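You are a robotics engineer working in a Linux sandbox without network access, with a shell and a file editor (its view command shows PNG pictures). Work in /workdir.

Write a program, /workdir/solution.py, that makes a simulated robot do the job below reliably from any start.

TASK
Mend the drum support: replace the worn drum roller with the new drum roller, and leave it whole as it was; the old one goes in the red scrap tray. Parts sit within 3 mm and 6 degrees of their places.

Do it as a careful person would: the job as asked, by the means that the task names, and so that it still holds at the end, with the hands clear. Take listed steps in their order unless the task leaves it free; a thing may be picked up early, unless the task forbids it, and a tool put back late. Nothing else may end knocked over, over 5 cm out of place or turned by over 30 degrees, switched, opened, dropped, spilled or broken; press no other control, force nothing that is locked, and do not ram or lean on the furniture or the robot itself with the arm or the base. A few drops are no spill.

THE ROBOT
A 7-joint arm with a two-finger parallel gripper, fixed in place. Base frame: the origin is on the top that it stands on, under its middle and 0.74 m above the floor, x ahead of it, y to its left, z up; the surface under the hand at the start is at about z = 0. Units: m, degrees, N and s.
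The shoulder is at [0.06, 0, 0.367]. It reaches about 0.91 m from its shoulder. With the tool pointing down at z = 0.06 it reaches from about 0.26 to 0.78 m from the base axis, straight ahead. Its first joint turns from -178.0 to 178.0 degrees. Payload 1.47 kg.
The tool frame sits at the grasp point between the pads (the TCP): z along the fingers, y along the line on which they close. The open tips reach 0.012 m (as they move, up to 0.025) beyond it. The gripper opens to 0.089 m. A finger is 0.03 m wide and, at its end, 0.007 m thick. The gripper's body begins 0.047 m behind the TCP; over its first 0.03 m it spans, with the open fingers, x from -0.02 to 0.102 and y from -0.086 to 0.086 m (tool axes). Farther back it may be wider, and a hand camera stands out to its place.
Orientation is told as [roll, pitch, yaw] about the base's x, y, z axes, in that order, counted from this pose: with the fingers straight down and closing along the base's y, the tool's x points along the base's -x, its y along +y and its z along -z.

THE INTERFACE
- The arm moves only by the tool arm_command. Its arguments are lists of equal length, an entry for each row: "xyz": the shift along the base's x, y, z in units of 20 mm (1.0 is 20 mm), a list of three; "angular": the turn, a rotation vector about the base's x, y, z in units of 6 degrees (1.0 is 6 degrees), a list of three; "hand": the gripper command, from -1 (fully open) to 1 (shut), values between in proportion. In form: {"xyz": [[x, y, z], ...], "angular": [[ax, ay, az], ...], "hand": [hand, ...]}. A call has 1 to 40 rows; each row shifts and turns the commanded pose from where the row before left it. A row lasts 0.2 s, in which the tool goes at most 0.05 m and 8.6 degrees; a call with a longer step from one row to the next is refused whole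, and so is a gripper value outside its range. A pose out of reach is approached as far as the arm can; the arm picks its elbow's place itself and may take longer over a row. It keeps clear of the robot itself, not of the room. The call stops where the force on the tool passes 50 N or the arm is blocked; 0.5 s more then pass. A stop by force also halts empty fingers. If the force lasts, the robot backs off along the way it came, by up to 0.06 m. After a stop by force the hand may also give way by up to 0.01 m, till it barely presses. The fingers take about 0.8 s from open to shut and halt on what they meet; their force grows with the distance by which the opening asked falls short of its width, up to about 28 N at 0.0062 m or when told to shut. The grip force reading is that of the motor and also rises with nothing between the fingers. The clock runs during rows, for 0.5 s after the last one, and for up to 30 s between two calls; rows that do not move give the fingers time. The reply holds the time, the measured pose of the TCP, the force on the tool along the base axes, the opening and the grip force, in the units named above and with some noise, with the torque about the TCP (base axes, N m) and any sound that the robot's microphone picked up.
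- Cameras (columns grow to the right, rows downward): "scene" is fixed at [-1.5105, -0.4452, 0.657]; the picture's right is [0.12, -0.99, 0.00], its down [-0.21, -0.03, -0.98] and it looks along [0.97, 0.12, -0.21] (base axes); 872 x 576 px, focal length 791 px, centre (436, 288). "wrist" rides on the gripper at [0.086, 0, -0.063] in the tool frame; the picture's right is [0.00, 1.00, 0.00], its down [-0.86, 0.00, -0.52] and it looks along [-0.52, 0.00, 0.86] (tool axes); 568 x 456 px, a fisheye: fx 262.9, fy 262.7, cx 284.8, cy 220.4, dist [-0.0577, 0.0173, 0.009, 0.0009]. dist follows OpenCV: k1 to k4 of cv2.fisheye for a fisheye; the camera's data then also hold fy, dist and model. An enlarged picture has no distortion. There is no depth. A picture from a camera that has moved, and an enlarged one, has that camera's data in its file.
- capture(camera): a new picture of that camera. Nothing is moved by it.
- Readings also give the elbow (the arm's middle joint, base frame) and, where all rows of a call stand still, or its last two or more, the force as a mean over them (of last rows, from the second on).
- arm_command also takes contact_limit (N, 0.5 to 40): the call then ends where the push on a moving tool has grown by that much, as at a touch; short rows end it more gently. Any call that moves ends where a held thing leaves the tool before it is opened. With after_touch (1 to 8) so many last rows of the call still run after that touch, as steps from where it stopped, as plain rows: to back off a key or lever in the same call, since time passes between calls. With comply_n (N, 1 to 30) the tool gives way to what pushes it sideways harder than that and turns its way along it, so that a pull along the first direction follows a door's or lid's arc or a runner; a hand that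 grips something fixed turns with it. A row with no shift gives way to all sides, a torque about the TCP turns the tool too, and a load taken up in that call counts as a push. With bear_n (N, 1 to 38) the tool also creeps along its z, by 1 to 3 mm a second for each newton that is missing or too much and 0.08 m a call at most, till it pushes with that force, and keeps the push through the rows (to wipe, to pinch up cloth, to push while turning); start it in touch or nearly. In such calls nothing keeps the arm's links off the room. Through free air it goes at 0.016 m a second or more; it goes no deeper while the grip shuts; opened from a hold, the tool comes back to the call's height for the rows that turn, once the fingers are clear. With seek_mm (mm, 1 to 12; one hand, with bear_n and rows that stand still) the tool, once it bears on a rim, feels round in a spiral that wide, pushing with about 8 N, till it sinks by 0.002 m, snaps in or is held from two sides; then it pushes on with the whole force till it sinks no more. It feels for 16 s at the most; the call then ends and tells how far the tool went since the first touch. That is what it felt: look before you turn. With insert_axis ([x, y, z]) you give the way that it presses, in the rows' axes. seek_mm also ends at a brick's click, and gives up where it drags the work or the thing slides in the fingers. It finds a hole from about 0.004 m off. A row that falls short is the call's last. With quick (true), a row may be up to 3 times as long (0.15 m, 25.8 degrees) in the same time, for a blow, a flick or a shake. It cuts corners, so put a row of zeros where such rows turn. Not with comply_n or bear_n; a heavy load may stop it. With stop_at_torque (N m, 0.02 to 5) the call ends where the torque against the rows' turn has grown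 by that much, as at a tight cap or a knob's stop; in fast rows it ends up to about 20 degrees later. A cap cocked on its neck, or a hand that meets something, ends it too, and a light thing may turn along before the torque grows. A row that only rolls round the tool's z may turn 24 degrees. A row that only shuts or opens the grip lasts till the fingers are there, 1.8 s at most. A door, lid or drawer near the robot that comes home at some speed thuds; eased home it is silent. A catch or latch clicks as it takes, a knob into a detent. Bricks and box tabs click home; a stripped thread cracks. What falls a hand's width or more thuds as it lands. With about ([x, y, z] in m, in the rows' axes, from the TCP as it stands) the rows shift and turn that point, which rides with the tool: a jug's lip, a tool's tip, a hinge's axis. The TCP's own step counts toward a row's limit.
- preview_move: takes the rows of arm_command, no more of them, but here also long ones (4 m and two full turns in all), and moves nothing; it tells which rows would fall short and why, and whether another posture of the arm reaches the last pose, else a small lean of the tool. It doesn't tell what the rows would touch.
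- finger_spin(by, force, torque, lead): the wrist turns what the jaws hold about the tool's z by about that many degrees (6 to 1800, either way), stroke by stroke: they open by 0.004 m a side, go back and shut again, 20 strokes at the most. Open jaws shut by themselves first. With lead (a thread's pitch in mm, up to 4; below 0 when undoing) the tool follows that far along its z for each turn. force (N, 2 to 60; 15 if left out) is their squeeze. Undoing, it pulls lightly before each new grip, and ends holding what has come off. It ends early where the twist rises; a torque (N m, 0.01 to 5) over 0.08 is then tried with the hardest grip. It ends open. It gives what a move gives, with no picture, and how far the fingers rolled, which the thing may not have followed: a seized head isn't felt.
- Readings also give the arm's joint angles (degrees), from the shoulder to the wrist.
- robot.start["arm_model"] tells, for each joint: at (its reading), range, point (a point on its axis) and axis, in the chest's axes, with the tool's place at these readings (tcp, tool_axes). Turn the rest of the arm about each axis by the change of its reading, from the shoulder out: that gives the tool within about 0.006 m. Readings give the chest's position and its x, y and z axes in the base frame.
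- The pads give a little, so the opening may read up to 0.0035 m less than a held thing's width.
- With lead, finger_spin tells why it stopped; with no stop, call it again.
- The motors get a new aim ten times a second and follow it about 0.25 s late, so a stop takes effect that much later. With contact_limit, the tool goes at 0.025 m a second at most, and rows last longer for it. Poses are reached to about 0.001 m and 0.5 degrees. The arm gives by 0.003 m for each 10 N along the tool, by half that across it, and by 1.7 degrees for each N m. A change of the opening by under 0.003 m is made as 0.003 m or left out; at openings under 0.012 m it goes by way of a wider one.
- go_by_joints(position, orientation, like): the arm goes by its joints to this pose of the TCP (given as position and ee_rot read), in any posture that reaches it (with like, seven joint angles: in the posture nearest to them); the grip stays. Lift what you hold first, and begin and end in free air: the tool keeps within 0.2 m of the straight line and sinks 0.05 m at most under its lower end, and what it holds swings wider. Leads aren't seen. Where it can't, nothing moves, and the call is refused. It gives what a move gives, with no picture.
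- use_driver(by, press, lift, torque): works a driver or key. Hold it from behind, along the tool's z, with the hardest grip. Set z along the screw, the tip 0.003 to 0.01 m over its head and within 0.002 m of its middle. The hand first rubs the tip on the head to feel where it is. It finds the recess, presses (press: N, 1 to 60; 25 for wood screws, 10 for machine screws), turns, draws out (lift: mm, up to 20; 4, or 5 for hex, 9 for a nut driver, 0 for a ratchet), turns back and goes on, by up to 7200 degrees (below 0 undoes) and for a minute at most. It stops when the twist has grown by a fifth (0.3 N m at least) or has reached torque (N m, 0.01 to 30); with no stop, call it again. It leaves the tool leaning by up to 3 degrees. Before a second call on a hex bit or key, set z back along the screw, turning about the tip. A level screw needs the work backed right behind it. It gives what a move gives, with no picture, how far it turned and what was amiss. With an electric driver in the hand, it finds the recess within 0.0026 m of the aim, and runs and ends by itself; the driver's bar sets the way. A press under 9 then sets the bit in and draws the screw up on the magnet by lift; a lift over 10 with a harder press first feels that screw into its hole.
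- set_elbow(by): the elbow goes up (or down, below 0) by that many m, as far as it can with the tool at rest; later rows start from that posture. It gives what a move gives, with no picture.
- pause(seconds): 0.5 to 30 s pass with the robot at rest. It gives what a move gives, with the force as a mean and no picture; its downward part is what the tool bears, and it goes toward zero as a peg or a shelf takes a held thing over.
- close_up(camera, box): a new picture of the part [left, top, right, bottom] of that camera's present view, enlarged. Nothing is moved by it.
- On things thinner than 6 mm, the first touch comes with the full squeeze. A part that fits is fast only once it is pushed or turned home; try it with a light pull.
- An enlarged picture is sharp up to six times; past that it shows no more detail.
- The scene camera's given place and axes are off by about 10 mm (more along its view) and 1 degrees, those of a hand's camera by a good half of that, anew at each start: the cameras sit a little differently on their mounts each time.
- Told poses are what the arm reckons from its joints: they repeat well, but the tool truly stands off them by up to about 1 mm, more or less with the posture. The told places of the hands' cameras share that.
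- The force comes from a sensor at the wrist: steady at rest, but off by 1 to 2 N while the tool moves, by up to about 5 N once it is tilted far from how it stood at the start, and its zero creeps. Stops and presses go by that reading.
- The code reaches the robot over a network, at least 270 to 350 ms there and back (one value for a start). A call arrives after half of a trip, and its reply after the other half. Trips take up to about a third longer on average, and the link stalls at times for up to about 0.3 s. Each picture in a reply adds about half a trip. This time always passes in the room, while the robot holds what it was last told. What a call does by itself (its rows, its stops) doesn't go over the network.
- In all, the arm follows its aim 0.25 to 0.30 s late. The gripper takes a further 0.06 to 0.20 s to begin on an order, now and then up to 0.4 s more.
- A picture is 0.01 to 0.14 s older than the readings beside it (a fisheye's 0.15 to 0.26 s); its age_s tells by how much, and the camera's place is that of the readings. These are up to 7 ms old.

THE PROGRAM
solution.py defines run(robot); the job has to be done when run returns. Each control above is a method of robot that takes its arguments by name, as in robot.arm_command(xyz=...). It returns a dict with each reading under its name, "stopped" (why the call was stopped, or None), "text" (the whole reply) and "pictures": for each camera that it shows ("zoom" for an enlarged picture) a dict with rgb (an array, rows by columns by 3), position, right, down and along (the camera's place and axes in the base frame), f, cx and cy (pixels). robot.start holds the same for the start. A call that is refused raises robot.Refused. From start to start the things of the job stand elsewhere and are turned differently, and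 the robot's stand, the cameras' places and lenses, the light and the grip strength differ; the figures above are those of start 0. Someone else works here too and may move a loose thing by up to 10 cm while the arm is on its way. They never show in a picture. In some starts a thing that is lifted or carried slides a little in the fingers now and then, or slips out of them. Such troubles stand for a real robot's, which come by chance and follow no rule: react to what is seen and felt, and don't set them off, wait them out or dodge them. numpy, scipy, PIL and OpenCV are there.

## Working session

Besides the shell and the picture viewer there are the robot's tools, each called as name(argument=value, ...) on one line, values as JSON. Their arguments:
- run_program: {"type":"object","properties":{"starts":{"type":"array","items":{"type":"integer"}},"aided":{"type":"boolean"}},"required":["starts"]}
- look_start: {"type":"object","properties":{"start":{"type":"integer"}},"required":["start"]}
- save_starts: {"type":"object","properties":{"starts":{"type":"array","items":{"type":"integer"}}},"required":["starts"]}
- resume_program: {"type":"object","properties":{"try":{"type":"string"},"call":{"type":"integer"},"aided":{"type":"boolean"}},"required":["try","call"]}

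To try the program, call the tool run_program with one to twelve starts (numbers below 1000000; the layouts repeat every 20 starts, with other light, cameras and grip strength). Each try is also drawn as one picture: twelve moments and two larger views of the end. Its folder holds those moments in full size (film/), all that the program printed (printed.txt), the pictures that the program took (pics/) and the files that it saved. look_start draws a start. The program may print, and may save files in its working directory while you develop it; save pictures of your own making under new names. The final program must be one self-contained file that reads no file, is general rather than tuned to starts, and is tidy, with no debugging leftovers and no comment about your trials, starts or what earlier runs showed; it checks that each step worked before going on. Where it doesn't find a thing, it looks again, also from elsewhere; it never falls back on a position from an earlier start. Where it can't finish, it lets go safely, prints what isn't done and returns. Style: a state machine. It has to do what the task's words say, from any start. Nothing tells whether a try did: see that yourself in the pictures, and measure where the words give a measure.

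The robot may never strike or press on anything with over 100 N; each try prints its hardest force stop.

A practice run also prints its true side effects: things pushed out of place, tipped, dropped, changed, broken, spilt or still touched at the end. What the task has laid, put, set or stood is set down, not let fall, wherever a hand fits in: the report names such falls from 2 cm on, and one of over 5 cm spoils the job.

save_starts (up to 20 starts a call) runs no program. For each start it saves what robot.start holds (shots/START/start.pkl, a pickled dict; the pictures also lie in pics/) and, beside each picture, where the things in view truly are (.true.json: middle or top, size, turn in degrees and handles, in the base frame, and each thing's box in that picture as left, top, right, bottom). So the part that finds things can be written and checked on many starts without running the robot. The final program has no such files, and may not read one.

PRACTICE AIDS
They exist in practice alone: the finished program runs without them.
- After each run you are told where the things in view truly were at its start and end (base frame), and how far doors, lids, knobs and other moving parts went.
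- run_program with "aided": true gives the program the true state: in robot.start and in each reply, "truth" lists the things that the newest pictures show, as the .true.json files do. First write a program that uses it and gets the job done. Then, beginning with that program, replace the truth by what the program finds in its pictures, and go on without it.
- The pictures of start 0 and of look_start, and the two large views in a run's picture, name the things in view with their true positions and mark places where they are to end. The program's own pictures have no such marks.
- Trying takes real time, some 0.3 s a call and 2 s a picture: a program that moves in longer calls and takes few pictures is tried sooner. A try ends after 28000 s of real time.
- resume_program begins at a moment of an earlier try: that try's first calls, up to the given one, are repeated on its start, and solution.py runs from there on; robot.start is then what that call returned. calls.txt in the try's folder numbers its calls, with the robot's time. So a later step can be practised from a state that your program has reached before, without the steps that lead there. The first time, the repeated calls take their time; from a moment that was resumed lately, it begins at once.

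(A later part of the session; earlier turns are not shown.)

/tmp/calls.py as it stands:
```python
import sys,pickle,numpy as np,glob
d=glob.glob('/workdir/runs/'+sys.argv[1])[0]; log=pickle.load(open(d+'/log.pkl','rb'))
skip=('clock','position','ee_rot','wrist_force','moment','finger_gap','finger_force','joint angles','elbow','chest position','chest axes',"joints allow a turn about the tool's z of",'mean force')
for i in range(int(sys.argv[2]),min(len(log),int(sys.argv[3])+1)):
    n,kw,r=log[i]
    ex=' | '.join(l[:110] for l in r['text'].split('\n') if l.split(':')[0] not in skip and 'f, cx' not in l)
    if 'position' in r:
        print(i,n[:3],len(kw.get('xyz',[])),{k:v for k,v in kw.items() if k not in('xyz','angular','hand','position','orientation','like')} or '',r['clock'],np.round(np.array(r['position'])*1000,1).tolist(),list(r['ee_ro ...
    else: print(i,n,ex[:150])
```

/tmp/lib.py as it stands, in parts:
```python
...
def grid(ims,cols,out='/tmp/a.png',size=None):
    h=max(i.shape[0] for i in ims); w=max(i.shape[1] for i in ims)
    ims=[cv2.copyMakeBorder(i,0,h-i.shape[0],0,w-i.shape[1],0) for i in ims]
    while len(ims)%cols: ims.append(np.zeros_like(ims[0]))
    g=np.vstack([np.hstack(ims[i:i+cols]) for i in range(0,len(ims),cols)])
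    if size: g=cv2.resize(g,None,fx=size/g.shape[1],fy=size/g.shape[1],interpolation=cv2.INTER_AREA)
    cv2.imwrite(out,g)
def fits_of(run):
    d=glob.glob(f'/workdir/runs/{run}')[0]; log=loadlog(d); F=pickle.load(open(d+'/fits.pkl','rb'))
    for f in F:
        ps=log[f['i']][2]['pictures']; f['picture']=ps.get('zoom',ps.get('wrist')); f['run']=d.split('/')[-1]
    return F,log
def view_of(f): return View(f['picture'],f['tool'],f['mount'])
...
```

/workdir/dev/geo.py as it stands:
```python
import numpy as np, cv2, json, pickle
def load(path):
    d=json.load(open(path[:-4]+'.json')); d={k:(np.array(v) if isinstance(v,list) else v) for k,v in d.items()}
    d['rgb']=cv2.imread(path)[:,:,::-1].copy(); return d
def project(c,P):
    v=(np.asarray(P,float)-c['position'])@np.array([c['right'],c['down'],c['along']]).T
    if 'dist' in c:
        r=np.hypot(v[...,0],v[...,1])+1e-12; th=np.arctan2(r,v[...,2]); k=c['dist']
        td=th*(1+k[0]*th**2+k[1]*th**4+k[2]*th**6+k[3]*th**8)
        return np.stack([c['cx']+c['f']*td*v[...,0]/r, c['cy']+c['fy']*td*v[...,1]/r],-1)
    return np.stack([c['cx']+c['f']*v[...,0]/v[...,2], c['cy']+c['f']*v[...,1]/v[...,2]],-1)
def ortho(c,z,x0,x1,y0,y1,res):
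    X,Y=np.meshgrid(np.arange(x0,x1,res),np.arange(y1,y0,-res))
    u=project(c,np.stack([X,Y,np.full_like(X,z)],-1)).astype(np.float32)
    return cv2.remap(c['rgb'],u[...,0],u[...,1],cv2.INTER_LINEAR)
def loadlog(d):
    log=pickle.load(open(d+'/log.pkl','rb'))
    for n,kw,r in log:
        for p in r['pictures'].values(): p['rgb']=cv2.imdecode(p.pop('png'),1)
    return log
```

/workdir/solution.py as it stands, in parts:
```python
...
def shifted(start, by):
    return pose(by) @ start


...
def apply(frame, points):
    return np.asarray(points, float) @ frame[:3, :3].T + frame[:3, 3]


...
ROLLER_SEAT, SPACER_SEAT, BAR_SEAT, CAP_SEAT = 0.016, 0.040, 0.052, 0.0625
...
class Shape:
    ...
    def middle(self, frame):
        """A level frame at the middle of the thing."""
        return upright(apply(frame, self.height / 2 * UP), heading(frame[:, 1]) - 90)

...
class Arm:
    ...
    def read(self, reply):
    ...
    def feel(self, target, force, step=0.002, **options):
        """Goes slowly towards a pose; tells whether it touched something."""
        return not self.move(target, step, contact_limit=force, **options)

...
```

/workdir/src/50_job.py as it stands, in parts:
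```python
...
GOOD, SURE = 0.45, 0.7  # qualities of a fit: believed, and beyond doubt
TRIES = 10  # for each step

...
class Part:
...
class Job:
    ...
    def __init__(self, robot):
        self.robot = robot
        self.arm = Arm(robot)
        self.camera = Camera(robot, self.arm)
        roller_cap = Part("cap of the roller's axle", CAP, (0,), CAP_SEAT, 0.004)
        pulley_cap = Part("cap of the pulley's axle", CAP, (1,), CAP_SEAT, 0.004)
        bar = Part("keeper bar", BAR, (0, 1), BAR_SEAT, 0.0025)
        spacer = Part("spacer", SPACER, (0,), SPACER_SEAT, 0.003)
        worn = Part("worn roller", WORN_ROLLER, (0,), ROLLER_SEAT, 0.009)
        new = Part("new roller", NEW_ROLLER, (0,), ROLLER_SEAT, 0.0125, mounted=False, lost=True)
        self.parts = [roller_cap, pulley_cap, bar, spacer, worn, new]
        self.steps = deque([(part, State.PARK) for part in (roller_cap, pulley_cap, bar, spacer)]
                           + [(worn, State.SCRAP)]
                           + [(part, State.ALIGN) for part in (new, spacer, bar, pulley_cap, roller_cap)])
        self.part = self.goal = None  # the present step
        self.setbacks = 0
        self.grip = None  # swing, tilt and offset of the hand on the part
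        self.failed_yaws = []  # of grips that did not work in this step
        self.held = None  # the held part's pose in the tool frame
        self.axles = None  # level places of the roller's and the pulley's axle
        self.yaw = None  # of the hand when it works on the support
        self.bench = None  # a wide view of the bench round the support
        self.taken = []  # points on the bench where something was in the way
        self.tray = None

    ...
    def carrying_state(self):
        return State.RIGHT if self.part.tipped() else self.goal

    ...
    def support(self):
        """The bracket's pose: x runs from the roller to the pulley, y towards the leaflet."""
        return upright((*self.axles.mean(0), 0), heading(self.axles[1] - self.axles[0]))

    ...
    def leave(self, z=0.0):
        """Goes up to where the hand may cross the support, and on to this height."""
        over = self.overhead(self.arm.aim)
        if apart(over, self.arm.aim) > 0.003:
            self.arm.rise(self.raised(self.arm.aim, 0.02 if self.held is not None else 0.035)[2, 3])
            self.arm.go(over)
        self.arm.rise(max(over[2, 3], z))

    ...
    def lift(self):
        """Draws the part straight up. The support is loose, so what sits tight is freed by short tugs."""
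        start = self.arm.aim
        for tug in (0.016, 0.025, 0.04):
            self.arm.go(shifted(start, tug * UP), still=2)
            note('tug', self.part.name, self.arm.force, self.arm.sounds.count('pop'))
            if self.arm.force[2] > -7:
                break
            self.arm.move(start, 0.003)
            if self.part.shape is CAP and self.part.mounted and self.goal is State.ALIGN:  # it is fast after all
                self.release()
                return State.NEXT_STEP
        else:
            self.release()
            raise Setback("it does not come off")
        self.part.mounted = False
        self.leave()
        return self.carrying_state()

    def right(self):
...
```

View /tmp/a.png

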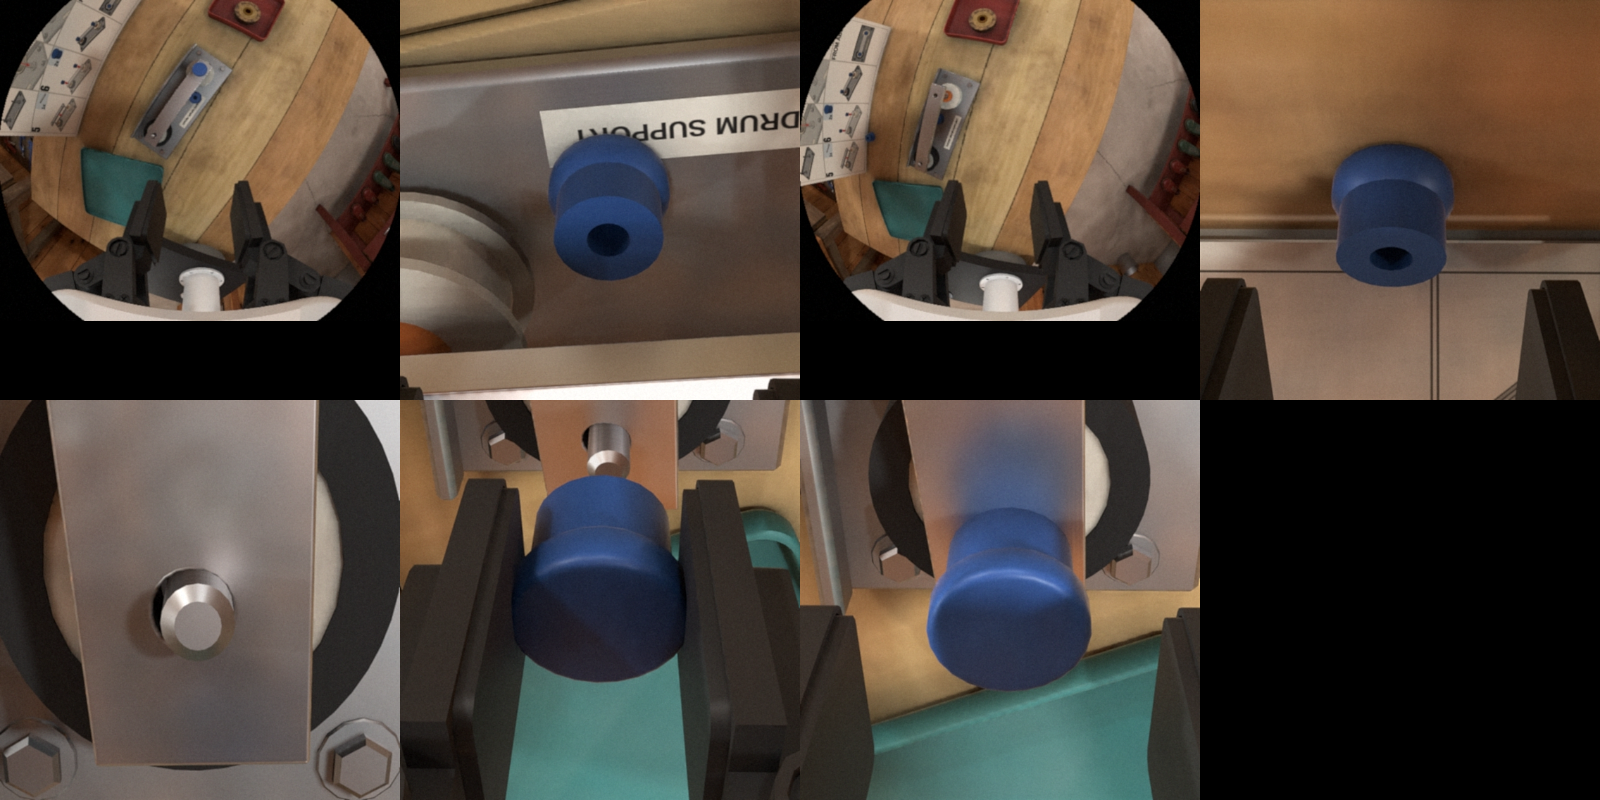

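```bash
cd /workdir && python /tmp/calls.py 024_start15 385 398 | cut -c1-190 | sed 's/stopped in row//'; python /tmp/calls.py 024_start16 141 145 | cut -c1-150;  python /tmp/calls.py 024_start13 197 200 | cut -c1-150
```

```text
385 close_up 
386 arm 1  675.4 [456.1, 225.7, 115.8] [0.5, -9.8, 77.4] F [0.1, 0.5, 0.8] gap 0.0409 0.1  
387 arm 20 {'contact_limit': 6} 680.3 [455.7, 225.4, 39.7] [-0.4, -10.1, 77.5] F [0.2, 0.5, 0.9] gap 0.0409 0.0  
388 arm 1  681.8 [456.6, 225.5, 41.4] [-0.5, -10.3, 77.5] F [-0.3, 0.4, 4.2] gap 0.0208 28.4  
389 arm 3  683.2 [456.6, 224.9, 55.8] [-0.4, -10.1, 77.5] F [0.2, 0.6, 0.9] gap 0.0208 27.7  
390 arm 2  684.5 [455.9, 224.5, 121.2] [-0.5, -10.1, 77.5] F [0.5, 0.3, 0.8] gap 0.0205 27.5  heard: pop
391 preview_move every row is in reach
392 arm 20  691.1 [482.5, 136.3, 127.2] [0.5, 59.9, -162.0] F [1.2, 1.7, 0.1] gap 0.0205 27.2  
393 arm 5  693.0 [483.3, 134.4, 56.8] [-0.4, 60.1, -162.8] F [1.2, 1.8, 0.4] gap 0.0205 27.8  
394 arm 13 {'contact_limit': 3} 696.6 [482.5, 136.1, 34.5] [0.9, 60.2, -161.2] F [0.9, 1.9, 1.2] gap 0.0205 27.8   13: the force on the tool changed by as much as was asked; th
395 arm 1  698.1 [482.5, 136.0, 34.4] [0.8, 60.2, -161.2] F [1.0, 1.6, 0.6] gap 0.0376 0.0  
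396 arm 3  699.5 [481.7, 135.3, 115.1] [0.9, 60.1, -161.3] F [1.2, 1.8, 0.4] gap 0.0376 0.1  
397 arm 1  701.1 [482.1, 135.5, 115.1] [0.9, 60.2, -161.2] F [1.0, 1.7, 0.2] gap 0.0403 0.1  
398 preview_move every row is in reach
141 arm 21 {'contact_limit': 4} 258.0 [587.7, -225.0, 59.4] [0.3, 33.5, 155.5] F [-1.8, -1.2, -1.3] gap 0.0568 26.8  stopped in row 20: the force on t
142 arm 2 {'bear_n': 5, 'insert_axis': [0, 0, -1]} 259.3 [587.8, -225.0, 59.4] [0.2, 33.5, 155.5] F [-5.3, -0.1, 6.0] gap 0.0568 26.5  
143 arm 2 {'bear_n': 5, 'insert_axis': [0, 0, -1]} 260.6 [587.9, -225.1, 59.4] [0.2, 33.5, 155.5] F [-4.2, -0.5, 4.1] gap 0.0568 26.8  
144 arm 3 {'bear_n': 5, 'insert_axis': [0, 0, -1]} 262.1 [587.8, -225.0, 59.4] [0.3, 33.7, 155.5] F [-2.2, -1.4, 3.0] gap 0.0568 27.1  
145 arm 3 {'bear_n': 5, 'insert_axis': [0, 0, -1]} 263.6 [587.8, -225.0, 59.4] [0.3, 33.7, 155.5] F [-3.0, -1.5, 4.6] gap 0.0568 26.9  
197 arm 2 {'bear_n': 5, 'insert_axis': [0, 0, -1]} 369.4 [301.6, 224.7, 91.6] [2.7, 1.5, -173.6] F [1.0, -0.4, -0.2] gap 0.0592 20.4  
198 arm 24 {'contact_limit': 5, 'comply_n': 1.5} 371.1 [301.6, 224.8, 87.0] [2.7, 1.5, -173.6] F [0.8, -0.2, 0.7] gap 0.0592 20.5  stopped in row 5: t
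199 arm 2 {'bear_n': 5, 'insert_axis': [0, 0, -1]} 372.5 [301.6, 224.8, 87.0] [2.8, 1.5, -173.6] F [-0.2, -0.9, 4.5] gap 0.0592 20.7  
200 arm 2 {'bear_n': 5, 'insert_axis': [0, 0, -1]} 373.9 [301.7, 224.8, 86.9] [2.8, 1.5, -173.6] F [-0.1, -0.9, 4.4] gap 0.0592 20.8  
```

```bash
cd /workdir && python - <<'E'
def sub(f,a,b):
    s=open(f).read(); assert s.count(a)==1,(f,a,s.count(a)); open(f,'w').write(s.replace(a,b))
sub('src/50_job.py','''        self.part.mounted = False
        self.leave()
        return self.carrying_state()
''','''        x, y, z = apply(np.linalg.inv(self.support()), self.part.shape.middle(self.part.pose)[:3, 3])
        if self.bar.mounted and abs(x) < 0.115 and abs(y) < 0.035 and z < SPACER_SEAT:  # it may hook under the bar
            self.arm.feel(shifted(self.arm.aim, np.copysign(0.035 - abs(y), y) * self.support()[:3, 1]), 5)
        self.part.mounted = False
        self.leave()
        return self.carrying_state()
''')
sub('src/50_job.py','''        bar = Part("keeper bar"''','''        self.bar = bar = Part("keeper bar"''')
sub('src/50_job.py','TRIES = 10  # for each step','TRIES = 14  # for each step')
E
cat > src/00_doc.py <<'E'
"""Replaces the worn roller of a dryer's drum support.

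The two caps, the keeper bar and the spacer are taken off and parked on the bench, the worn roller is set into the
red tray, and the new roller, the spacer, the bar and the caps go back on. Things are found by laying edge models on
pictures of the wrist camera; parts are seated by feel. `Job` is the state machine.
"""
E
cat > dev/final.sh <<'E'
#!/bin/bash
cd /workdir; cat src/[0-9]*.py | grep -v -E '^\s*note\(' > solution.py; python -m py_compile solution.py && wc -l solution.py
awk 'length>120{print FILENAME": "FNR": "length}' solution.py; grep -n 'note' solution.py; python -m pyflakes solution.py 2>/dev/null
E
chmod +x dev/final.sh; dev/final.sh; python - <<'E'
import ast,re
src=open('/workdir/solution.py').read(); t=ast.parse(src)
names={n.name for n in ast.walk(t) if isinstance(n,(ast.FunctionDef,ast.ClassDef))}|{x.id for n in t.body if isinstance(n,ast.Assign) for tt in n.targets for x in ast.walk(tt) if isinstance(x,ast.Name)}
print('used once:',[n for n in names if len(re.findall(r'\b%s\b'%n,src,re.I))<2])
for f in ast.walk(t):
    if isinstance(f,ast.FunctionDef):
        st={n.id for n in ast.walk(f) if isinstance(n,ast.Name) and isinstance(n.ctx,ast.Store)}|{a.arg for a in f.args.args}; ld={n.id for n in ast.walk(f) if isinstance(n,ast.Name) and isinstance(n.ctx,ast.Load)}
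        u=st-ld-{'_','self'}
        if u: print(f.name,u)
at={n.attr for n in ast.walk(t) if isinstance(n,ast.Attribute) and isinstance(n.ctx,ast.Store)}-{n.attr for n in ast.walk(t) if isinstance(n,ast.Attribute) and isinstance(n.ctx,ast.Load)}
print(at)
E
```

```text
1312 solution.py
used once: []
look {'frame', 'view'}
set()
```

run_program(starts=[56,57,58,59,60,61,62,63,64,65,66,67])

```text
start 56: the program ran to its end; ended at 392 s after 237 calls; force stops 0; side effects: none; picture: runs/025_start56/film.png
truly, at the start (base frame, m): support bracket middle [0.525, -0.196, 0.037], turned 156.0 degrees; new drum roller middle [0.84, -0.185, 0.016], turned -180.0 degrees; idler pulley middle [0.457, -0.166, 0.028], turned 156.0 degrees; keeper bar middle [0.525, -0.196, 0.057], turned 156.0 degrees; axle cap middle [0.594, -0.227, 0.073], turned 156.0 degrees; axle cap middle [0.457, -0.166, 0.073], turned 156.0 degrees; worn drum roller middle [0.594, -0.227, 0.028], turned 156.0 degrees; red scrap tray top [0.234, -0.196, 0.004], turned -143.0 degrees
truly, at the end (base frame, m): support bracket middle [0.525, -0.196, 0.037], turned 156.0 degrees; new drum roller middle [0.593, -0.227, 0.028], turned 168.0 degrees; idler pulley middle [0.456, -0.165, 0.028], turned 156.0 degrees; keeper bar middle [0.525, -0.196, 0.057], turned 157.0 degrees; axle cap middle [0.593, -0.226, 0.073], turned 166.0 degrees; axle cap middle [0.456, -0.165, 0.073], turned 157.0 degrees; worn drum roller middle [0.236, -0.193, 0.016], turned 136.0 degrees; red scrap tray top [0.234, -0.196, 0.004], turned -143.0 degrees; spares tray middle [0.79, -0.244, 0.007], turned -180.0 degrees; drum support leaflet middle [0.499, -0.511, 0.133], turned 176.0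 degrees; scrap tray middle [0.234, -0.196, 0.015], turned -143.0 degrees
The roller is replaced.

start 57: the program ran to its end; ended at 373 s after 236 calls; force stops 0; side effects: none; picture: runs/025_start57/film.png
truly, at the start (base frame, m): support bracket middle [0.489, -0.096, 0.037], turned -176.0 degrees; new drum roller middle [0.84, -0.085, 0.016], turned -180.0 degrees; idler pulley middle [0.414, -0.102, 0.028], turned -176.0 degrees; keeper bar middle [0.489, -0.096, 0.057], turned -176.0 degrees; axle cap middle [0.564, -0.091, 0.073], turned -176.0 degrees; axle cap middle [0.414, -0.102, 0.073], turned -176.0 degrees; worn drum roller middle [0.564, -0.091, 0.028], turned -176.0 degrees; red scrap tray top [0.245, -0.119, 0.004], turned 178.0 degrees; drum support leaflet middle [0.556, -0.404, 0.133], turned -173.0 degrees; scrap tray middle [0.245, -0.119, 0.015], turned 178.0 degrees
truly, at the end (base frame, m): support bracket middle [0.488, -0.095, 0.037], turned -175.0 degrees; new drum roller middle [0.563, -0.09, 0.028], turned -169.0 degrees; idler pulley middle [0.414, -0.101, 0.028], turned -175.0 degrees; keeper bar middle [0.489, -0.095, 0.057], turned -175.0 degrees; axle cap middle [0.563, -0.089, 0.073], turned -165.0 degrees; axle cap middle [0.414, -0.101, 0.073], turned -174.0 degrees; worn drum roller middle [0.262, -0.129, 0.016], turned 148.0 degrees; red scrap tray top [0.245, -0.119, 0.004], turned 178.0 degrees; spares tray middle [0.79, -0.145, 0.007], turned 180.0 degrees; drum support leaflet middle [0.556, -0.404, 0.133], turned -173.0 degrees; scrap tray middle [0.245, -0.119, 0.015], turned 178.0 degrees
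The roller is replaced.

start 58: the program ran to its end; ended at 629 s after 321 calls; force stops 0; side effects: none; picture: runs/025_start58/film.png
truly, at the start (base frame, m): support bracket middle [0.462, -0.275, 0.037], turned 176.0 degrees; new drum roller middle [0.785, -0.233, 0.016], turned -179.0 degrees; idler pulley middle [0.387, -0.27, 0.028], turned 176.0 degrees; keeper bar middle [0.462, -0.275, 0.057], turned 176.0 degrees; axle spacer middle [0.537, -0.28, 0.046], turned 176.0 degrees; axle spacer middle [0.387, -0.27, 0.046], turned 176.0 degrees; axle cap middle [0.537, -0.28, 0.073], turned 176.0 degrees; axle cap middle [0.387, -0.27, 0.073], turned 176.0 degrees; worn drum roller middle [0.537, -0.28, 0.028], turned 176.0 degrees; red scrap tray top [0.148, -0.266, 0.004], turned 167.0 degrees
truly, at the end (base frame, m): support bracket middle [0.461, -0.272, 0.037], turned 177.0 degrees; new drum roller middle [0.537, -0.276, 0.028], turned -153.0 degrees; idler pulley middle [0.387, -0.268, 0.028], turned 177.0 degrees; keeper bar middle [0.518, -0.362, 0.005], turned -10.0 degrees; axle spacer middle [0.537, -0.276, 0.046], turned -175.0 degrees; axle spacer middle [0.386, -0.268, 0.046], turned 177.0 degrees; axle cap middle [0.544, -0.16, 0.01], turned 176.0 degrees; axle cap middle [0.395, -0.151, 0.01], turned 177.0 degrees; worn drum roller middle [0.15, -0.264, 0.016], turned 98.0 degrees; red scrap tray top [0.148, -0.266, 0.004], turned 167.0 degrees; spares tray middle [0.737, -0.295, 0.007], turned -179.0 degrees; drum support leaflet middle [0.484, -0.556, 0.133], turned -175.0 degrees
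worn roller, lift: it slipped out of the fingers
keeper bar, align: the axle is not where it was expected
keeper bar, align: it slipped out of the fingers
keeper bar, align: the axle is not where it was expected
keeper bar, align: the axle is not where it was expected
keeper bar, align: the axle is not where it was expected
keeper bar, align: the axle is not where it was expected
keeper bar, align: the axle is not where it was expected
keeper bar, align: the axle is not where it was expected
keeper bar, align: the axle is not where it was expected
keeper bar, align: the axle is not where it was expected
keeper bar, align: it slipped out of the fingers
keeper bar, align: the axle is not where it was expected
keeper bar, align: the axle is not where it was expected
keeper bar, align: the axle is not where it was expected
keeper bar, give_up: there is no free place on the bench
Not done: fit the keeper bar
Not done: fit the cap of the pulley's axle
Not done: fit the cap of the roller's axle

start 59: the program ran to its end; ended at 414 s after 246 calls; force stops 0; side effects: none; picture: runs/025_start59/film.png
truly, at the start (base frame, m): support bracket middle [0.487, 0.229, 0.037], turned 17.0 degrees; new drum roller middle [0.12, 0.234, 0.016], turned 2.0 degrees; idler pulley middle [0.559, 0.251, 0.028], turned 17.0 degrees; keeper bar middle [0.487, 0.229, 0.057], turned 17.0 degrees; axle cap middle [0.415, 0.207, 0.073], turned 17.0 degrees; axle cap middle [0.559, 0.251, 0.073], turned 17.0 degrees; worn drum roller middle [0.415, 0.207, 0.028], turned 17.0 degrees; red scrap tray top [0.71, 0.265, 0.004], turned 0.0 degrees; spares tray middle [0.168, 0.296, 0.007], turned 2.0 degrees; drum support leaflet middle [0.433, 0.554, 0.133],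 turned 5.0 degrees
truly, at the end (base frame, m): support bracket middle [0.487, 0.228, 0.037], turned 17.0 degrees; new drum roller middle [0.415, 0.207, 0.028], turned -56.0 degrees; idler pulley middle [0.558, 0.249, 0.028], turned 17.0 degrees; keeper bar middle [0.487, 0.228, 0.057], turned 17.0 degrees; axle spacer middle [0.558, 0.249, 0.046], turned 16.0 degrees; axle cap middle [0.415, 0.207, 0.073], turned 18.0 degrees; axle cap middle [0.558, 0.25, 0.073], turned 17.0 degrees; worn drum roller middle [0.69, 0.255, 0.016], turned 22.0 degrees; red scrap tray top [0.71, 0.265, 0.004], turned 0.0 degrees; spares tray middle [0.168, 0.296, 0.007], turned 2.0 degrees; drum support leaflet middle [0.433, 0.554, 0.133], turned 5.0 degrees; scrap tray middle [0.71, 0.265, 0.015], turned 0.0 degrees
The roller is replaced.

start 60: the program ran to its end; ended at 429 s after 261 calls; force stops 0; side effects: none; picture: runs/025_start60/film.png
truly, at the start (base frame, m): support bracket middle [0.355, 0.234, 0.037], turned 15.0 degrees; new drum roller middle [0.01, 0.243, 0.016], turned -6.0 degrees; idler pulley middle [0.427, 0.254, 0.028], turned 15.0 degrees; keeper bar middle [0.355, 0.234, 0.057], turned 15.0 degrees; axle cap middle [0.282, 0.215, 0.073], turned 15.0 degrees; axle cap middle [0.427, 0.254, 0.073], turned 15.0 degrees; worn drum roller middle [0.282, 0.215, 0.028], turned 15.0 degrees; red scrap tray top [0.639, 0.261, 0.004], turned -2.0 degrees; drum support leaflet middle [0.344, 0.57, 0.133], turned 0.0 degrees; scrap tray middle [0.639, 0.261, 0.015], turned -2.0 degrees
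truly, at the end (base frame, m): support bracket middle [0.354, 0.233, 0.037], turned 15.0 degrees; new drum roller middle [0.282, 0.215, 0.028], turned -103.0 degrees; idler pulley middle [0.427, 0.252, 0.028], turned 15.0 degrees; keeper bar middle [0.354, 0.234, 0.057], turned 15.0 degrees; axle cap middle [0.282, 0.214, 0.073], turned 15.0 degrees; axle cap middle [0.427, 0.252, 0.073], turned 15.0 degrees; worn drum roller middle [0.639, 0.261, 0.016], turned 24.0 degrees; red scrap tray top [0.639, 0.261, 0.004], turned -2.0 degrees; spares tray middle [0.066, 0.297, 0.007], turned -6.0 degrees; drum support leaflet middle [0.344, 0.57, 0.133], turned 0.0 degrees; scrap tray middle [0.639, 0.261, 0.015], turned -2.0 degrees
new roller, lift: it slipped out of the fingers
The roller is replaced.

start 61: the program ran to its end; ended at 455 s after 270 calls; force stops 0; side effects: none; picture: runs/025_start61/film.png
truly, at the start (base frame, m): support bracket middle [0.22, -0.383, 0.037], turned 128.0 degrees; new drum roller middle [0.492, -0.616, 0.016], turned 135.0 degrees; idler pulley middle [0.174, -0.324, 0.028], turned 128.0 degrees; keeper bar middle [0.22, -0.383, 0.057], turned 128.0 degrees; axle cap middle [0.266, -0.443, 0.073], turned 128.0 degrees; axle cap middle [0.174, -0.324, 0.073], turned 128.0 degrees; worn drum roller middle [0.266, -0.443, 0.028], turned 128.0 degrees; red scrap tray top [0.065, -0.205, 0.004], turned 131.0 degrees; spares tray middle [0.414, -0.623, 0.007], turned 135.0 degrees; drum support leaflet middle [0.032, -0.617, 0.133], turned 139.0 degrees; scrap tray middle [0.065, -0.205, 0.015], turned 131.0 degrees
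truly, at the end (base frame, m): support bracket middle [0.22, -0.384, 0.037], turned 128.0 degrees; new drum roller middle [0.266, -0.444, 0.028], turned 138.0 degrees; idler pulley middle [0.174, -0.324, 0.028], turned 128.0 degrees; keeper bar middle [0.219, -0.383, 0.057], turned 128.0 degrees; axle cap middle [0.265, -0.443, 0.073], turned 128.0 degrees; axle cap middle [0.174, -0.324, 0.073], turned 128.0 degrees; worn drum roller middle [0.067, -0.229, 0.016], turned 90.0 degrees; red scrap tray top [0.065, -0.205, 0.004], turned 131.0 degrees; drum support leaflet middle [0.032, -0.617, 0.133], turned 139.0 degrees; spares tray middle [0.414, -0.624, 0.007], turned 135.0 degrees; scrap tray middle [0.065, -0.205, 0.015], turned 131.0 degrees
new roller, lift: it slipped out of the fingers
keeper bar, lift: it slipped out of the fingers
The roller is replaced.

start 62: the program ran to its end; ended at 478 s after 270 calls; force stops 0; side effects: none; picture: runs/025_start62/film.png
truly, at the start (base frame, m): support bracket middle [0.466, -0.167, 0.037], turned 176.0 degrees; new drum roller middle [0.837, -0.181, 0.016], turned -175.0 degrees; idler pulley middle [0.391, -0.162, 0.028], turned 176.0 degrees; keeper bar middle [0.466, -0.167, 0.057], turned 176.0 degrees; axle cap middle [0.541, -0.172, 0.073], turned 176.0 degrees; axle cap middle [0.391, -0.162, 0.073], turned 176.0 degrees; worn drum roller middle [0.541, -0.172, 0.028], turned 176.0 degrees; red scrap tray top [0.194, -0.212, 0.004], turned 172.0 degrees; drum support leaflet middle [0.52, -0.513, 0.133], turned -176.0 degrees; scrap tray middle [0.194, -0.212, 0.015], turned 172.0 degrees
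truly, at the end (base frame, m): support bracket middle [0.466, -0.167, 0.037], turned 176.0 degrees; new drum roller middle [0.541, -0.173, 0.028], turned -172.0 degrees; idler pulley middle [0.391, -0.162, 0.028], turned 176.0 degrees; keeper bar middle [0.466, -0.167, 0.057], turned 176.0 degrees; axle cap middle [0.541, -0.173, 0.073], turned 176.0 degrees; axle cap middle [0.391, -0.162, 0.073], turned 175.0 degrees; worn drum roller middle [0.192, -0.208, 0.016], turned 111.0 degrees; red scrap tray top [0.194, -0.212, 0.004], turned 172.0 degrees; spares tray middle [0.792, -0.244, 0.007], turned -175.0 degrees; drum support leaflet middle [0.52, -0.513, 0.133], turned -176.0 degrees; scrap tray middle [0.194, -0.212, 0.015], turned 172.0 degrees
new roller, lift: it slipped out of the fingers
new roller, lift: it slipped out of the fingers
The roller is replaced.

start 63: the program ran to its end; ended at 409 s after 247 calls; force stops 0; side effects: none; picture: runs/025_start63/film.png
truly, at the start (base frame, m): support bracket middle [0.447, 0.16, 0.037], turned -153.0 degrees; new drum roller middle [0.684, 0.421, 0.016], turned -134.0 degrees; idler pulley middle [0.38, 0.126, 0.028], turned -153.0 degrees; keeper bar middle [0.447, 0.16, 0.057], turned -153.0 degrees; axle cap middle [0.513, 0.194, 0.073], turned -153.0 degrees; axle cap middle [0.38, 0.126, 0.073], turned -153.0 degrees; worn drum roller middle [0.513, 0.194, 0.028], turned -153.0 degrees; red scrap tray top [0.283, -0.009, 0.004], turned -141.0 degrees; drum support leaflet middle [0.701, -0.006, 0.133], turned -133.0 degrees; scrap tray middle [0.283, -0.009, 0.015], turned -141.0 degrees
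truly, at the end (base frame, m): support bracket middle [0.446, 0.16, 0.037], turned -153.0 degrees; new drum roller middle [0.514, 0.194, 0.028], turned -140.0 degrees; idler pulley middle [0.38, 0.125, 0.028], turned -153.0 degrees; keeper bar middle [0.447, 0.16, 0.057], turned -153.0 degrees; axle cap middle [0.513, 0.194, 0.073], turned -159.0 degrees; axle cap middle [0.38, 0.126, 0.073], turned -154.0 degrees; worn drum roller middle [0.3, -0.008, 0.016], turned 177.0 degrees; red scrap tray top [0.283, -0.009, 0.004], turned -141.0 degrees; drum support leaflet middle [0.701, -0.006, 0.133], turned -133.0 degrees; spares tray middle [0.692, 0.343, 0.007], turned -134.0 degrees; scrap tray middle [0.283, -0.009, 0.015], turned -141.0 degrees
cap of the roller's axle, locate: it is not where it was expected
The roller is replaced.

start 64: the program ran to its end; ended at 423 s after 253 calls; force stops 0; side effects: none; picture: runs/025_start64/film.png
truly, at the start (base frame, m): support bracket middle [0.457, 0.272, 0.037], turned -135.0 degrees; new drum roller middle [0.684, 0.484, 0.016], turned -137.0 degrees; idler pulley middle [0.404, 0.22, 0.028], turned -135.0 degrees; keeper bar middle [0.457, 0.272, 0.057], turned -135.0 degrees; axle cap middle [0.511, 0.325, 0.073], turned -135.0 degrees; axle cap middle [0.404, 0.22, 0.073], turned -135.0 degrees; worn drum roller middle [0.511, 0.325, 0.028], turned -135.0 degrees; red scrap tray top [0.253, 0.023, 0.004], turned -116.0 degrees; drum support leaflet middle [0.703, 0.068, 0.133], turned -134.0 degrees; scrap tray middle [0.253, 0.023, 0.015], turned -116.0 degrees
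truly, at the end (base frame, m): support bracket middle [0.456, 0.272, 0.037], turned -135.0 degrees; new drum roller middle [0.509, 0.325, 0.028], turned -131.0 degrees; idler pulley middle [0.403, 0.219, 0.028], turned -135.0 degrees; keeper bar middle [0.457, 0.272, 0.057], turned -135.0 degrees; axle cap middle [0.509, 0.325, 0.073], turned -135.0 degrees; axle cap middle [0.403, 0.219, 0.073], turned -127.0 degrees; worn drum roller middle [0.273, 0.025, 0.016], turned -173.0 degrees; red scrap tray top [0.253, 0.023, 0.004], turned -116.0 degrees; spares tray middle [0.688, 0.406, 0.007], turned -138.0 degrees; drum support leaflet middle [0.703, 0.068, 0.133], turned -134.0 degrees
The roller is replaced.

start 65: the program ran to its end; ended at 425 s after 264 calls; force stops 0; side effects: none; picture: runs/025_start65/film.png
truly, at the start (base frame, m): support bracket middle [0.368, 0.223, 0.037], turned 12.0 degrees; new drum roller middle [0.007, 0.243, 0.016], turned -5.0 degrees; idler pulley middle [0.441, 0.238, 0.028], turned 12.0 degrees; keeper bar middle [0.368, 0.223, 0.057], turned 12.0 degrees; axle cap middle [0.295, 0.208, 0.073], turned 12.0 degrees; axle cap middle [0.441, 0.238, 0.073], turned 12.0 degrees; worn drum roller middle [0.295, 0.208, 0.028], turned 12.0 degrees; red scrap tray top [0.656, 0.27, 0.004], turned 27.0 degrees; drum support leaflet middle [0.347, 0.554, 0.133], turned -3.0 degrees; spares tray middle [0.063, 0.297, 0.007], turned -5.0 degrees
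truly, at the end (base frame, m): support bracket middle [0.368, 0.222, 0.037], turned 11.0 degrees; new drum roller middle [0.294, 0.207, 0.028], turned -96.0 degrees; idler pulley middle [0.442, 0.237, 0.028], turned 12.0 degrees; keeper bar middle [0.369, 0.222, 0.057], turned 11.0 degrees; axle cap middle [0.294, 0.207, 0.073], turned 12.0 degrees; axle cap middle [0.441, 0.237, 0.073], turned 11.0 degrees; worn drum roller middle [0.656, 0.268, 0.016], turned 24.0 degrees; spares tray middle [0.063, 0.297, 0.007], turned -5.0 degrees; drum support leaflet middle [0.347, 0.554, 0.133], turned -3.0 degrees; scrap tray middle [0.656, 0.27, 0.015], turned 27.0 degrees
truly, parts that move: brown mailing carton front top flap turns from 90 (shut) to 0 (open) degrees: 0 at the start, 0 to 0 on the way, 0 at the end; brown mailing carton left top flap turns from 90 (shut) to 0 (open) degrees: 0 at the start, 0 to 0 on the way, 0 at the end; brown mailing carton left wall turns from 90 (shut) to 0 (open) degrees: 2 at the start, 2 to 2 on the way, 2 at the end; brown mailing carton left bottom flap turns from 90 (shut) to 0 (open) degrees: 0 at the start, 0 to 0 on the way, 0 at the end; brown mailing carton front bottom flap turns from 90 (shut) to 0 (open) degrees: 0 at the start, 0 to 0 on the way, 0 at the end
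worn roller, scrap: the tray is not where it was seen
The roller is replaced.

start 66: the program ran to its end; ended at 414 s after 250 calls; force stops 0; side effects: none; picture: runs/025_start66/film.png
truly, at the start (base frame, m): support bracket middle [0.468, -0.239, 0.037], turned 156.0 degrees; new drum roller middle [0.794, -0.243, 0.016], turned 180.0 degrees; idler pulley middle [0.399, -0.208, 0.028], turned 156.0 degrees; keeper bar middle [0.468, -0.239, 0.057], turned 156.0 degrees; axle cap middle [0.536, -0.269, 0.073], turned 156.0 degrees; axle cap middle [0.399, -0.208, 0.073], turned 156.0 degrees; worn drum roller middle [0.536, -0.269, 0.028], turned 156.0 degrees; red scrap tray top [0.178, -0.272, 0.004], turned 176.0 degrees; scrap tray middle [0.178, -0.272, 0.015], turned 176.0 degrees
truly, at the end (base frame, m): support bracket middle [0.467, -0.238, 0.037], turned 156.0 degrees; new drum roller middle [0.536, -0.268, 0.028], turned -178.0 degrees; idler pulley middle [0.399, -0.207, 0.028], turned 156.0 degrees; keeper bar middle [0.468, -0.237, 0.057], turned 156.0 degrees; axle cap middle [0.536, -0.268, 0.073], turned 155.0 degrees; axle cap middle [0.399, -0.207, 0.073], turned 155.0 degrees; worn drum roller middle [0.176, -0.273, 0.016], turned 113.0 degrees; red scrap tray top [0.178, -0.272, 0.004], turned 176.0 degrees; drum support leaflet middle [0.496, -0.545, 0.133], turned 179.0 degrees; spares tray middle [0.743, -0.303, 0.007], turned 180.0 degrees; scrap tray middle [0.178, -0.272, 0.015], turned 176.0 degrees
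new roller, locate: it is not where it was expected
The roller is replaced.

start 67: the program ran to its end; ended at 642 s after 367 calls; force stops 0; side effects: none; picture: runs/025_start67/film.png
truly, at the start (base frame, m): support bracket middle [0.4, 0.145, 0.037], turned -121.0 degrees; new drum roller middle [0.65, 0.395, 0.016], turned -134.0 degrees; idler pulley middle [0.361, 0.081, 0.028], turned -121.0 degrees; keeper bar middle [0.4, 0.145, 0.057], turned -121.0 degrees; axle cap middle [0.438, 0.21, 0.073], turned -121.0 degrees; axle cap middle [0.361, 0.081, 0.073], turned -121.0 degrees; worn drum roller middle [0.438, 0.21, 0.028], turned -121.0 degrees; red scrap tray top [0.243, -0.043, 0.004], turned -121.0 degrees; drum support leaflet middle [0.671, -0.019, 0.133], turned -135.0 degrees; scrap tray middle [0.243, -0.043, 0.015], turned -121.0 degrees
truly, at the end (base frame, m): support bracket middle [0.399, 0.145, 0.037], turned -121.0 degrees; new drum roller middle [0.438, 0.21, 0.028], turned -109.0 degrees; idler pulley middle [0.36, 0.081, 0.028], turned -121.0 degrees; keeper bar middle [0.4, 0.145, 0.057], turned -121.0 degrees; axle cap middle [0.438, 0.21, 0.073], turned -121.0 degrees; axle cap middle [0.361, 0.081, 0.074], turned 78.0 degrees; worn drum roller middle [0.271, -0.052, 0.016], turned 161.0 degrees; red scrap tray top [0.244, -0.043, 0.004], turned -121.0 degrees; spares tray middle [0.658, 0.317, 0.007], turned -134.0 degrees; drum support leaflet middle [0.671, -0.019, 0.133], turned -135.0 degrees; scrap tray middle [0.244, -0.043, 0.015], turned -121.0 degrees
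truly, parts that move: brown mailing carton back wall turns from 90 (shut) to 0 (open) degrees: 178 at the start, 178 to 178 on the way, 178 at the end
cap of the pulley's axle, park: it did not come to rest where it should
cap of the pulley's axle, park: it did not come to rest where it should
cap of the pulley's axle, park: it did not come to rest where it should
cap of the pulley's axle, park: it slipped out of the fingers
worn roller, scrap: the tray is not where it was seen
worn roller, scrap: the tray is not where it was seen
keeper bar, insert: it does not go down to its seat
cap of the pulley's axle, right: it slipped out of the fingers
cap of the pulley's axle, locate: it is not where it was expected
The roller is replaced.
```

```bash
cd /workdir && ls runs/025_start58/pics | grep png | tr '\n' ' ' | cut -c1-1500; echo; ls runs/025_start67/pics | grep png | tail -22 | tr '\n' ' '; cat runs/025_start58/pics/$(ls runs/025_start58/pics | grep json | tail -1)
```

```text
000_scene.png 000_wrist.png 005_wrist.png 007_zoom.png 010_zoom.png 013_zoom.png 015_zoom.png 020_zoom.png 030_zoom.png 036_zoom.png 042_zoom.png 052_zoom.png 058_zoom.png 065_zoom.png 075_zoom.png 081_zoom.png 087_zoom.png 097_zoom.png 103_zoom.png 108_wrist.png 109_zoom.png 112_zoom.png 119_zoom.png 130_wrist.png 131_zoom.png 133_zoom.png 139_zoom.png 147_zoom.png 149_zoom.png 155_zoom.png 160_wrist.png 161_zoom.png 163_zoom.png 169_zoom.png 177_zoom.png 179_zoom.png 188_zoom.png 194_zoom.png 202_zoom.png 204_zoom.png 213_zoom.png 218_zoom.png 226_zoom.png 228_zoom.png 231_wrist.png 232_zoom.png 240_wrist.png 241_zoom.png 244_zoom.png 249_zoom.png 257_zoom.png 260_wrist.png 261_zoom.png 266_zoom.png 269_wrist.png 270_zoom.png 274_zoom.png 278_wrist.png 279_zoom.png 283_zoom.png 286_wrist.png 287_zoom.png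 292_zoom.png 295_wrist.png 296_zoom.png 301_zoom.png 304_wrist.png 305_zoom.png 309_zoom.png 313_wrist.png 314_zoom.png 318_zoom.png 321_wrist.png 322_zoom.png 326_wrist.png 327_zoom.png 330_zoom.png 335_zoom.png 343_zoom.png 346_wrist.png 347_zoom.png 351_zoom.png 354_wrist.png 355_zoom.png 360_zoom.png 363_wrist.png 364_zoom.png 

280_zoom.png 285_zoom.png 291_zoom.png 298_zoom.png 300_zoom.png 303_zoom.png 309_zoom.png 314_zoom.png 326_wrist.png 327_zoom.png 329_zoom.png 335_zoom.png 357_zoom.png 361_wrist.png 362_zoom.png 364_zoom.png 369_zoom.png 377_zoom.png 379_zoom.png 394_zoom.png 401_zoom.png 403_zoom.png {"position": [0.5803, -0.3018, 0.4267], "right": [-0.4979, -0.8672, -0.0009], "down": [-0.8672, 0.4979, -0.0063], "along": [0.0059, -0.0024, -1.0], "f": 601.8, "cx": 310.6, "cy": 479.7, "age_s": 0.179}
```

```bash
cd /workdir && cat > /tmp/s.py <<'E'
import sys,glob,cv2,numpy as np
run=sys.argv[1]; ims=[]
for n in sys.argv[2:]:
    f=glob.glob(f'/workdir/runs/{run}/pics/{n}_*.png')[0]; i=cv2.imread(f); i=cv2.resize(i,(360,int(360*i.shape[0]/i.shape[1])),interpolation=cv2.INTER_AREA)
    i=cv2.copyMakeBorder(i,0,max(0,360-i.shape[0]),0,0,0)[:360]; cv2.putText(i,n,(5,20),0,0.7,(0,255,255),2); ims.append(i)
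while len(ims)%4: ims.append(ims[0]*0)
cv2.imwrite('/tmp/a.png',np.vstack([np.hstack(ims[k:k+4]) for k in range(0,len(ims),4)]))
E
python /tmp/s.py 025_start58 218 226 228 232 257 261 266 274
```

```text
(no output)
```

View /tmp/a.png

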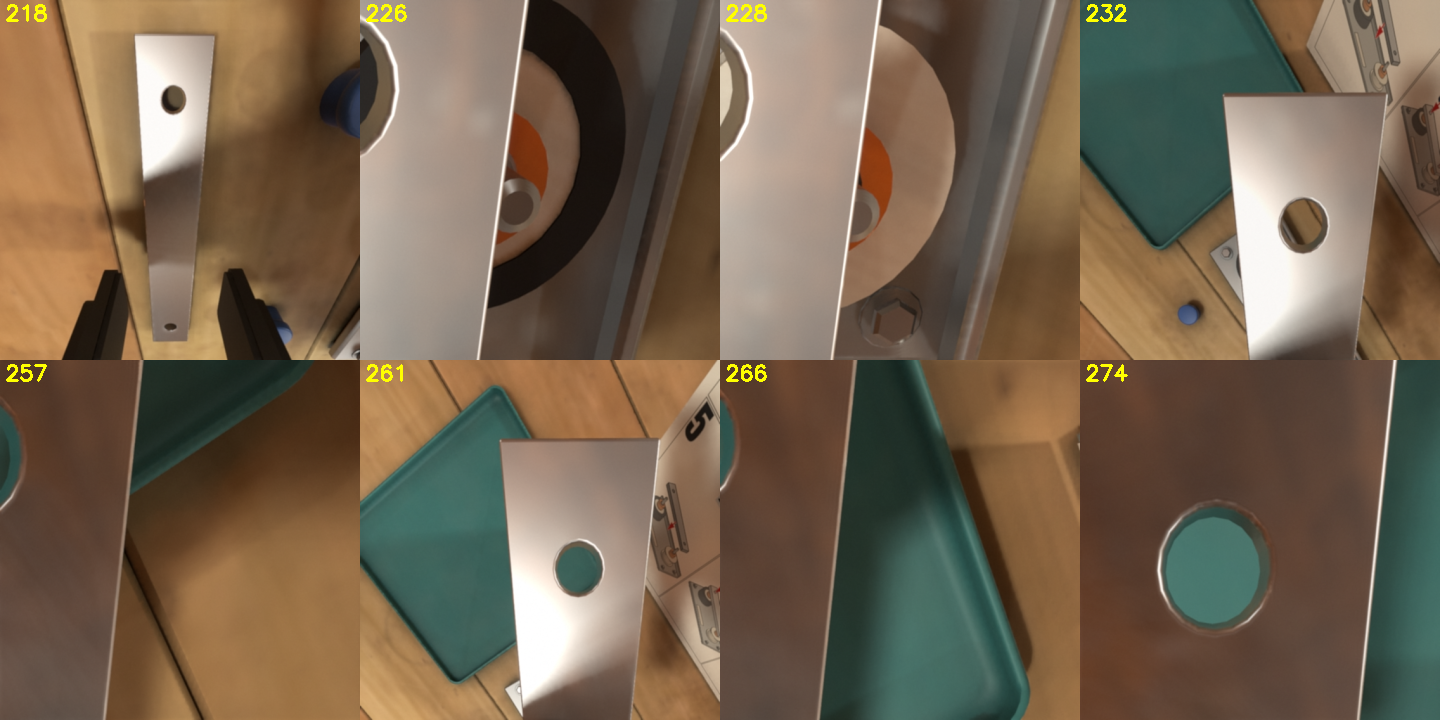

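```bash
cd /workdir && cat > /tmp/v.py <<'E'
exec(open('/tmp/lib.py').read())
import json,os
F,log=fits_of('021_start46')
f=[f for f in F if f['shape']=='BAR' and f['by'][1]=='align'][0]
p=[g for g in F if g['shape']=='PIN' and g['i']<f['i']][-1]
ims=[view_of(p).picture['rgb'][:,:,::-1],view_of(f).picture['rgb'][:,:,::-1],cv2.imread('runs/025_start58/pics/231_wrist.png'),cv2.imread('runs/025_start58/pics/260_wrist.png')]
grid([cv2.resize(i,(400,int(400*i.shape[0]/i.shape[1]))) for i in ims],4,out='/tmp/b.png')
E
python /tmp/v.py; ls runs/025_start67/pics | grep png | head -50 | sed 's/.png//; s/_zoom//' | tr '\n' ' '; L=$(ls runs/025_start67/pics | grep png | sed -n '11,18p' | cut -c1-3); python /tmp/s.py 025_start67 $L; python - <<'E'
import cv2,numpy as np
a=cv2.imread('/tmp/a.png'); b=cv2.imread('/tmp/b.png'); b=cv2.resize(b,(a.shape[1],int(b.shape[0]*a.shape[1]/b.shape[1]))); cv2.imwrite('/tmp/a.png',np.vstack([b,a]))
E
```

```text
000_scene 000_wrist 005_wrist 007 010 013 015 020 030 036 042 052 060 066 076_wrist 077 079 087 097 106 112 118 127 133 138_wrist 139 141 147 155 157 159 162_wrist 164 166 168 169 174 176 178 180 182 184 190 197_wrist 198 200 206 213 216 227 
```

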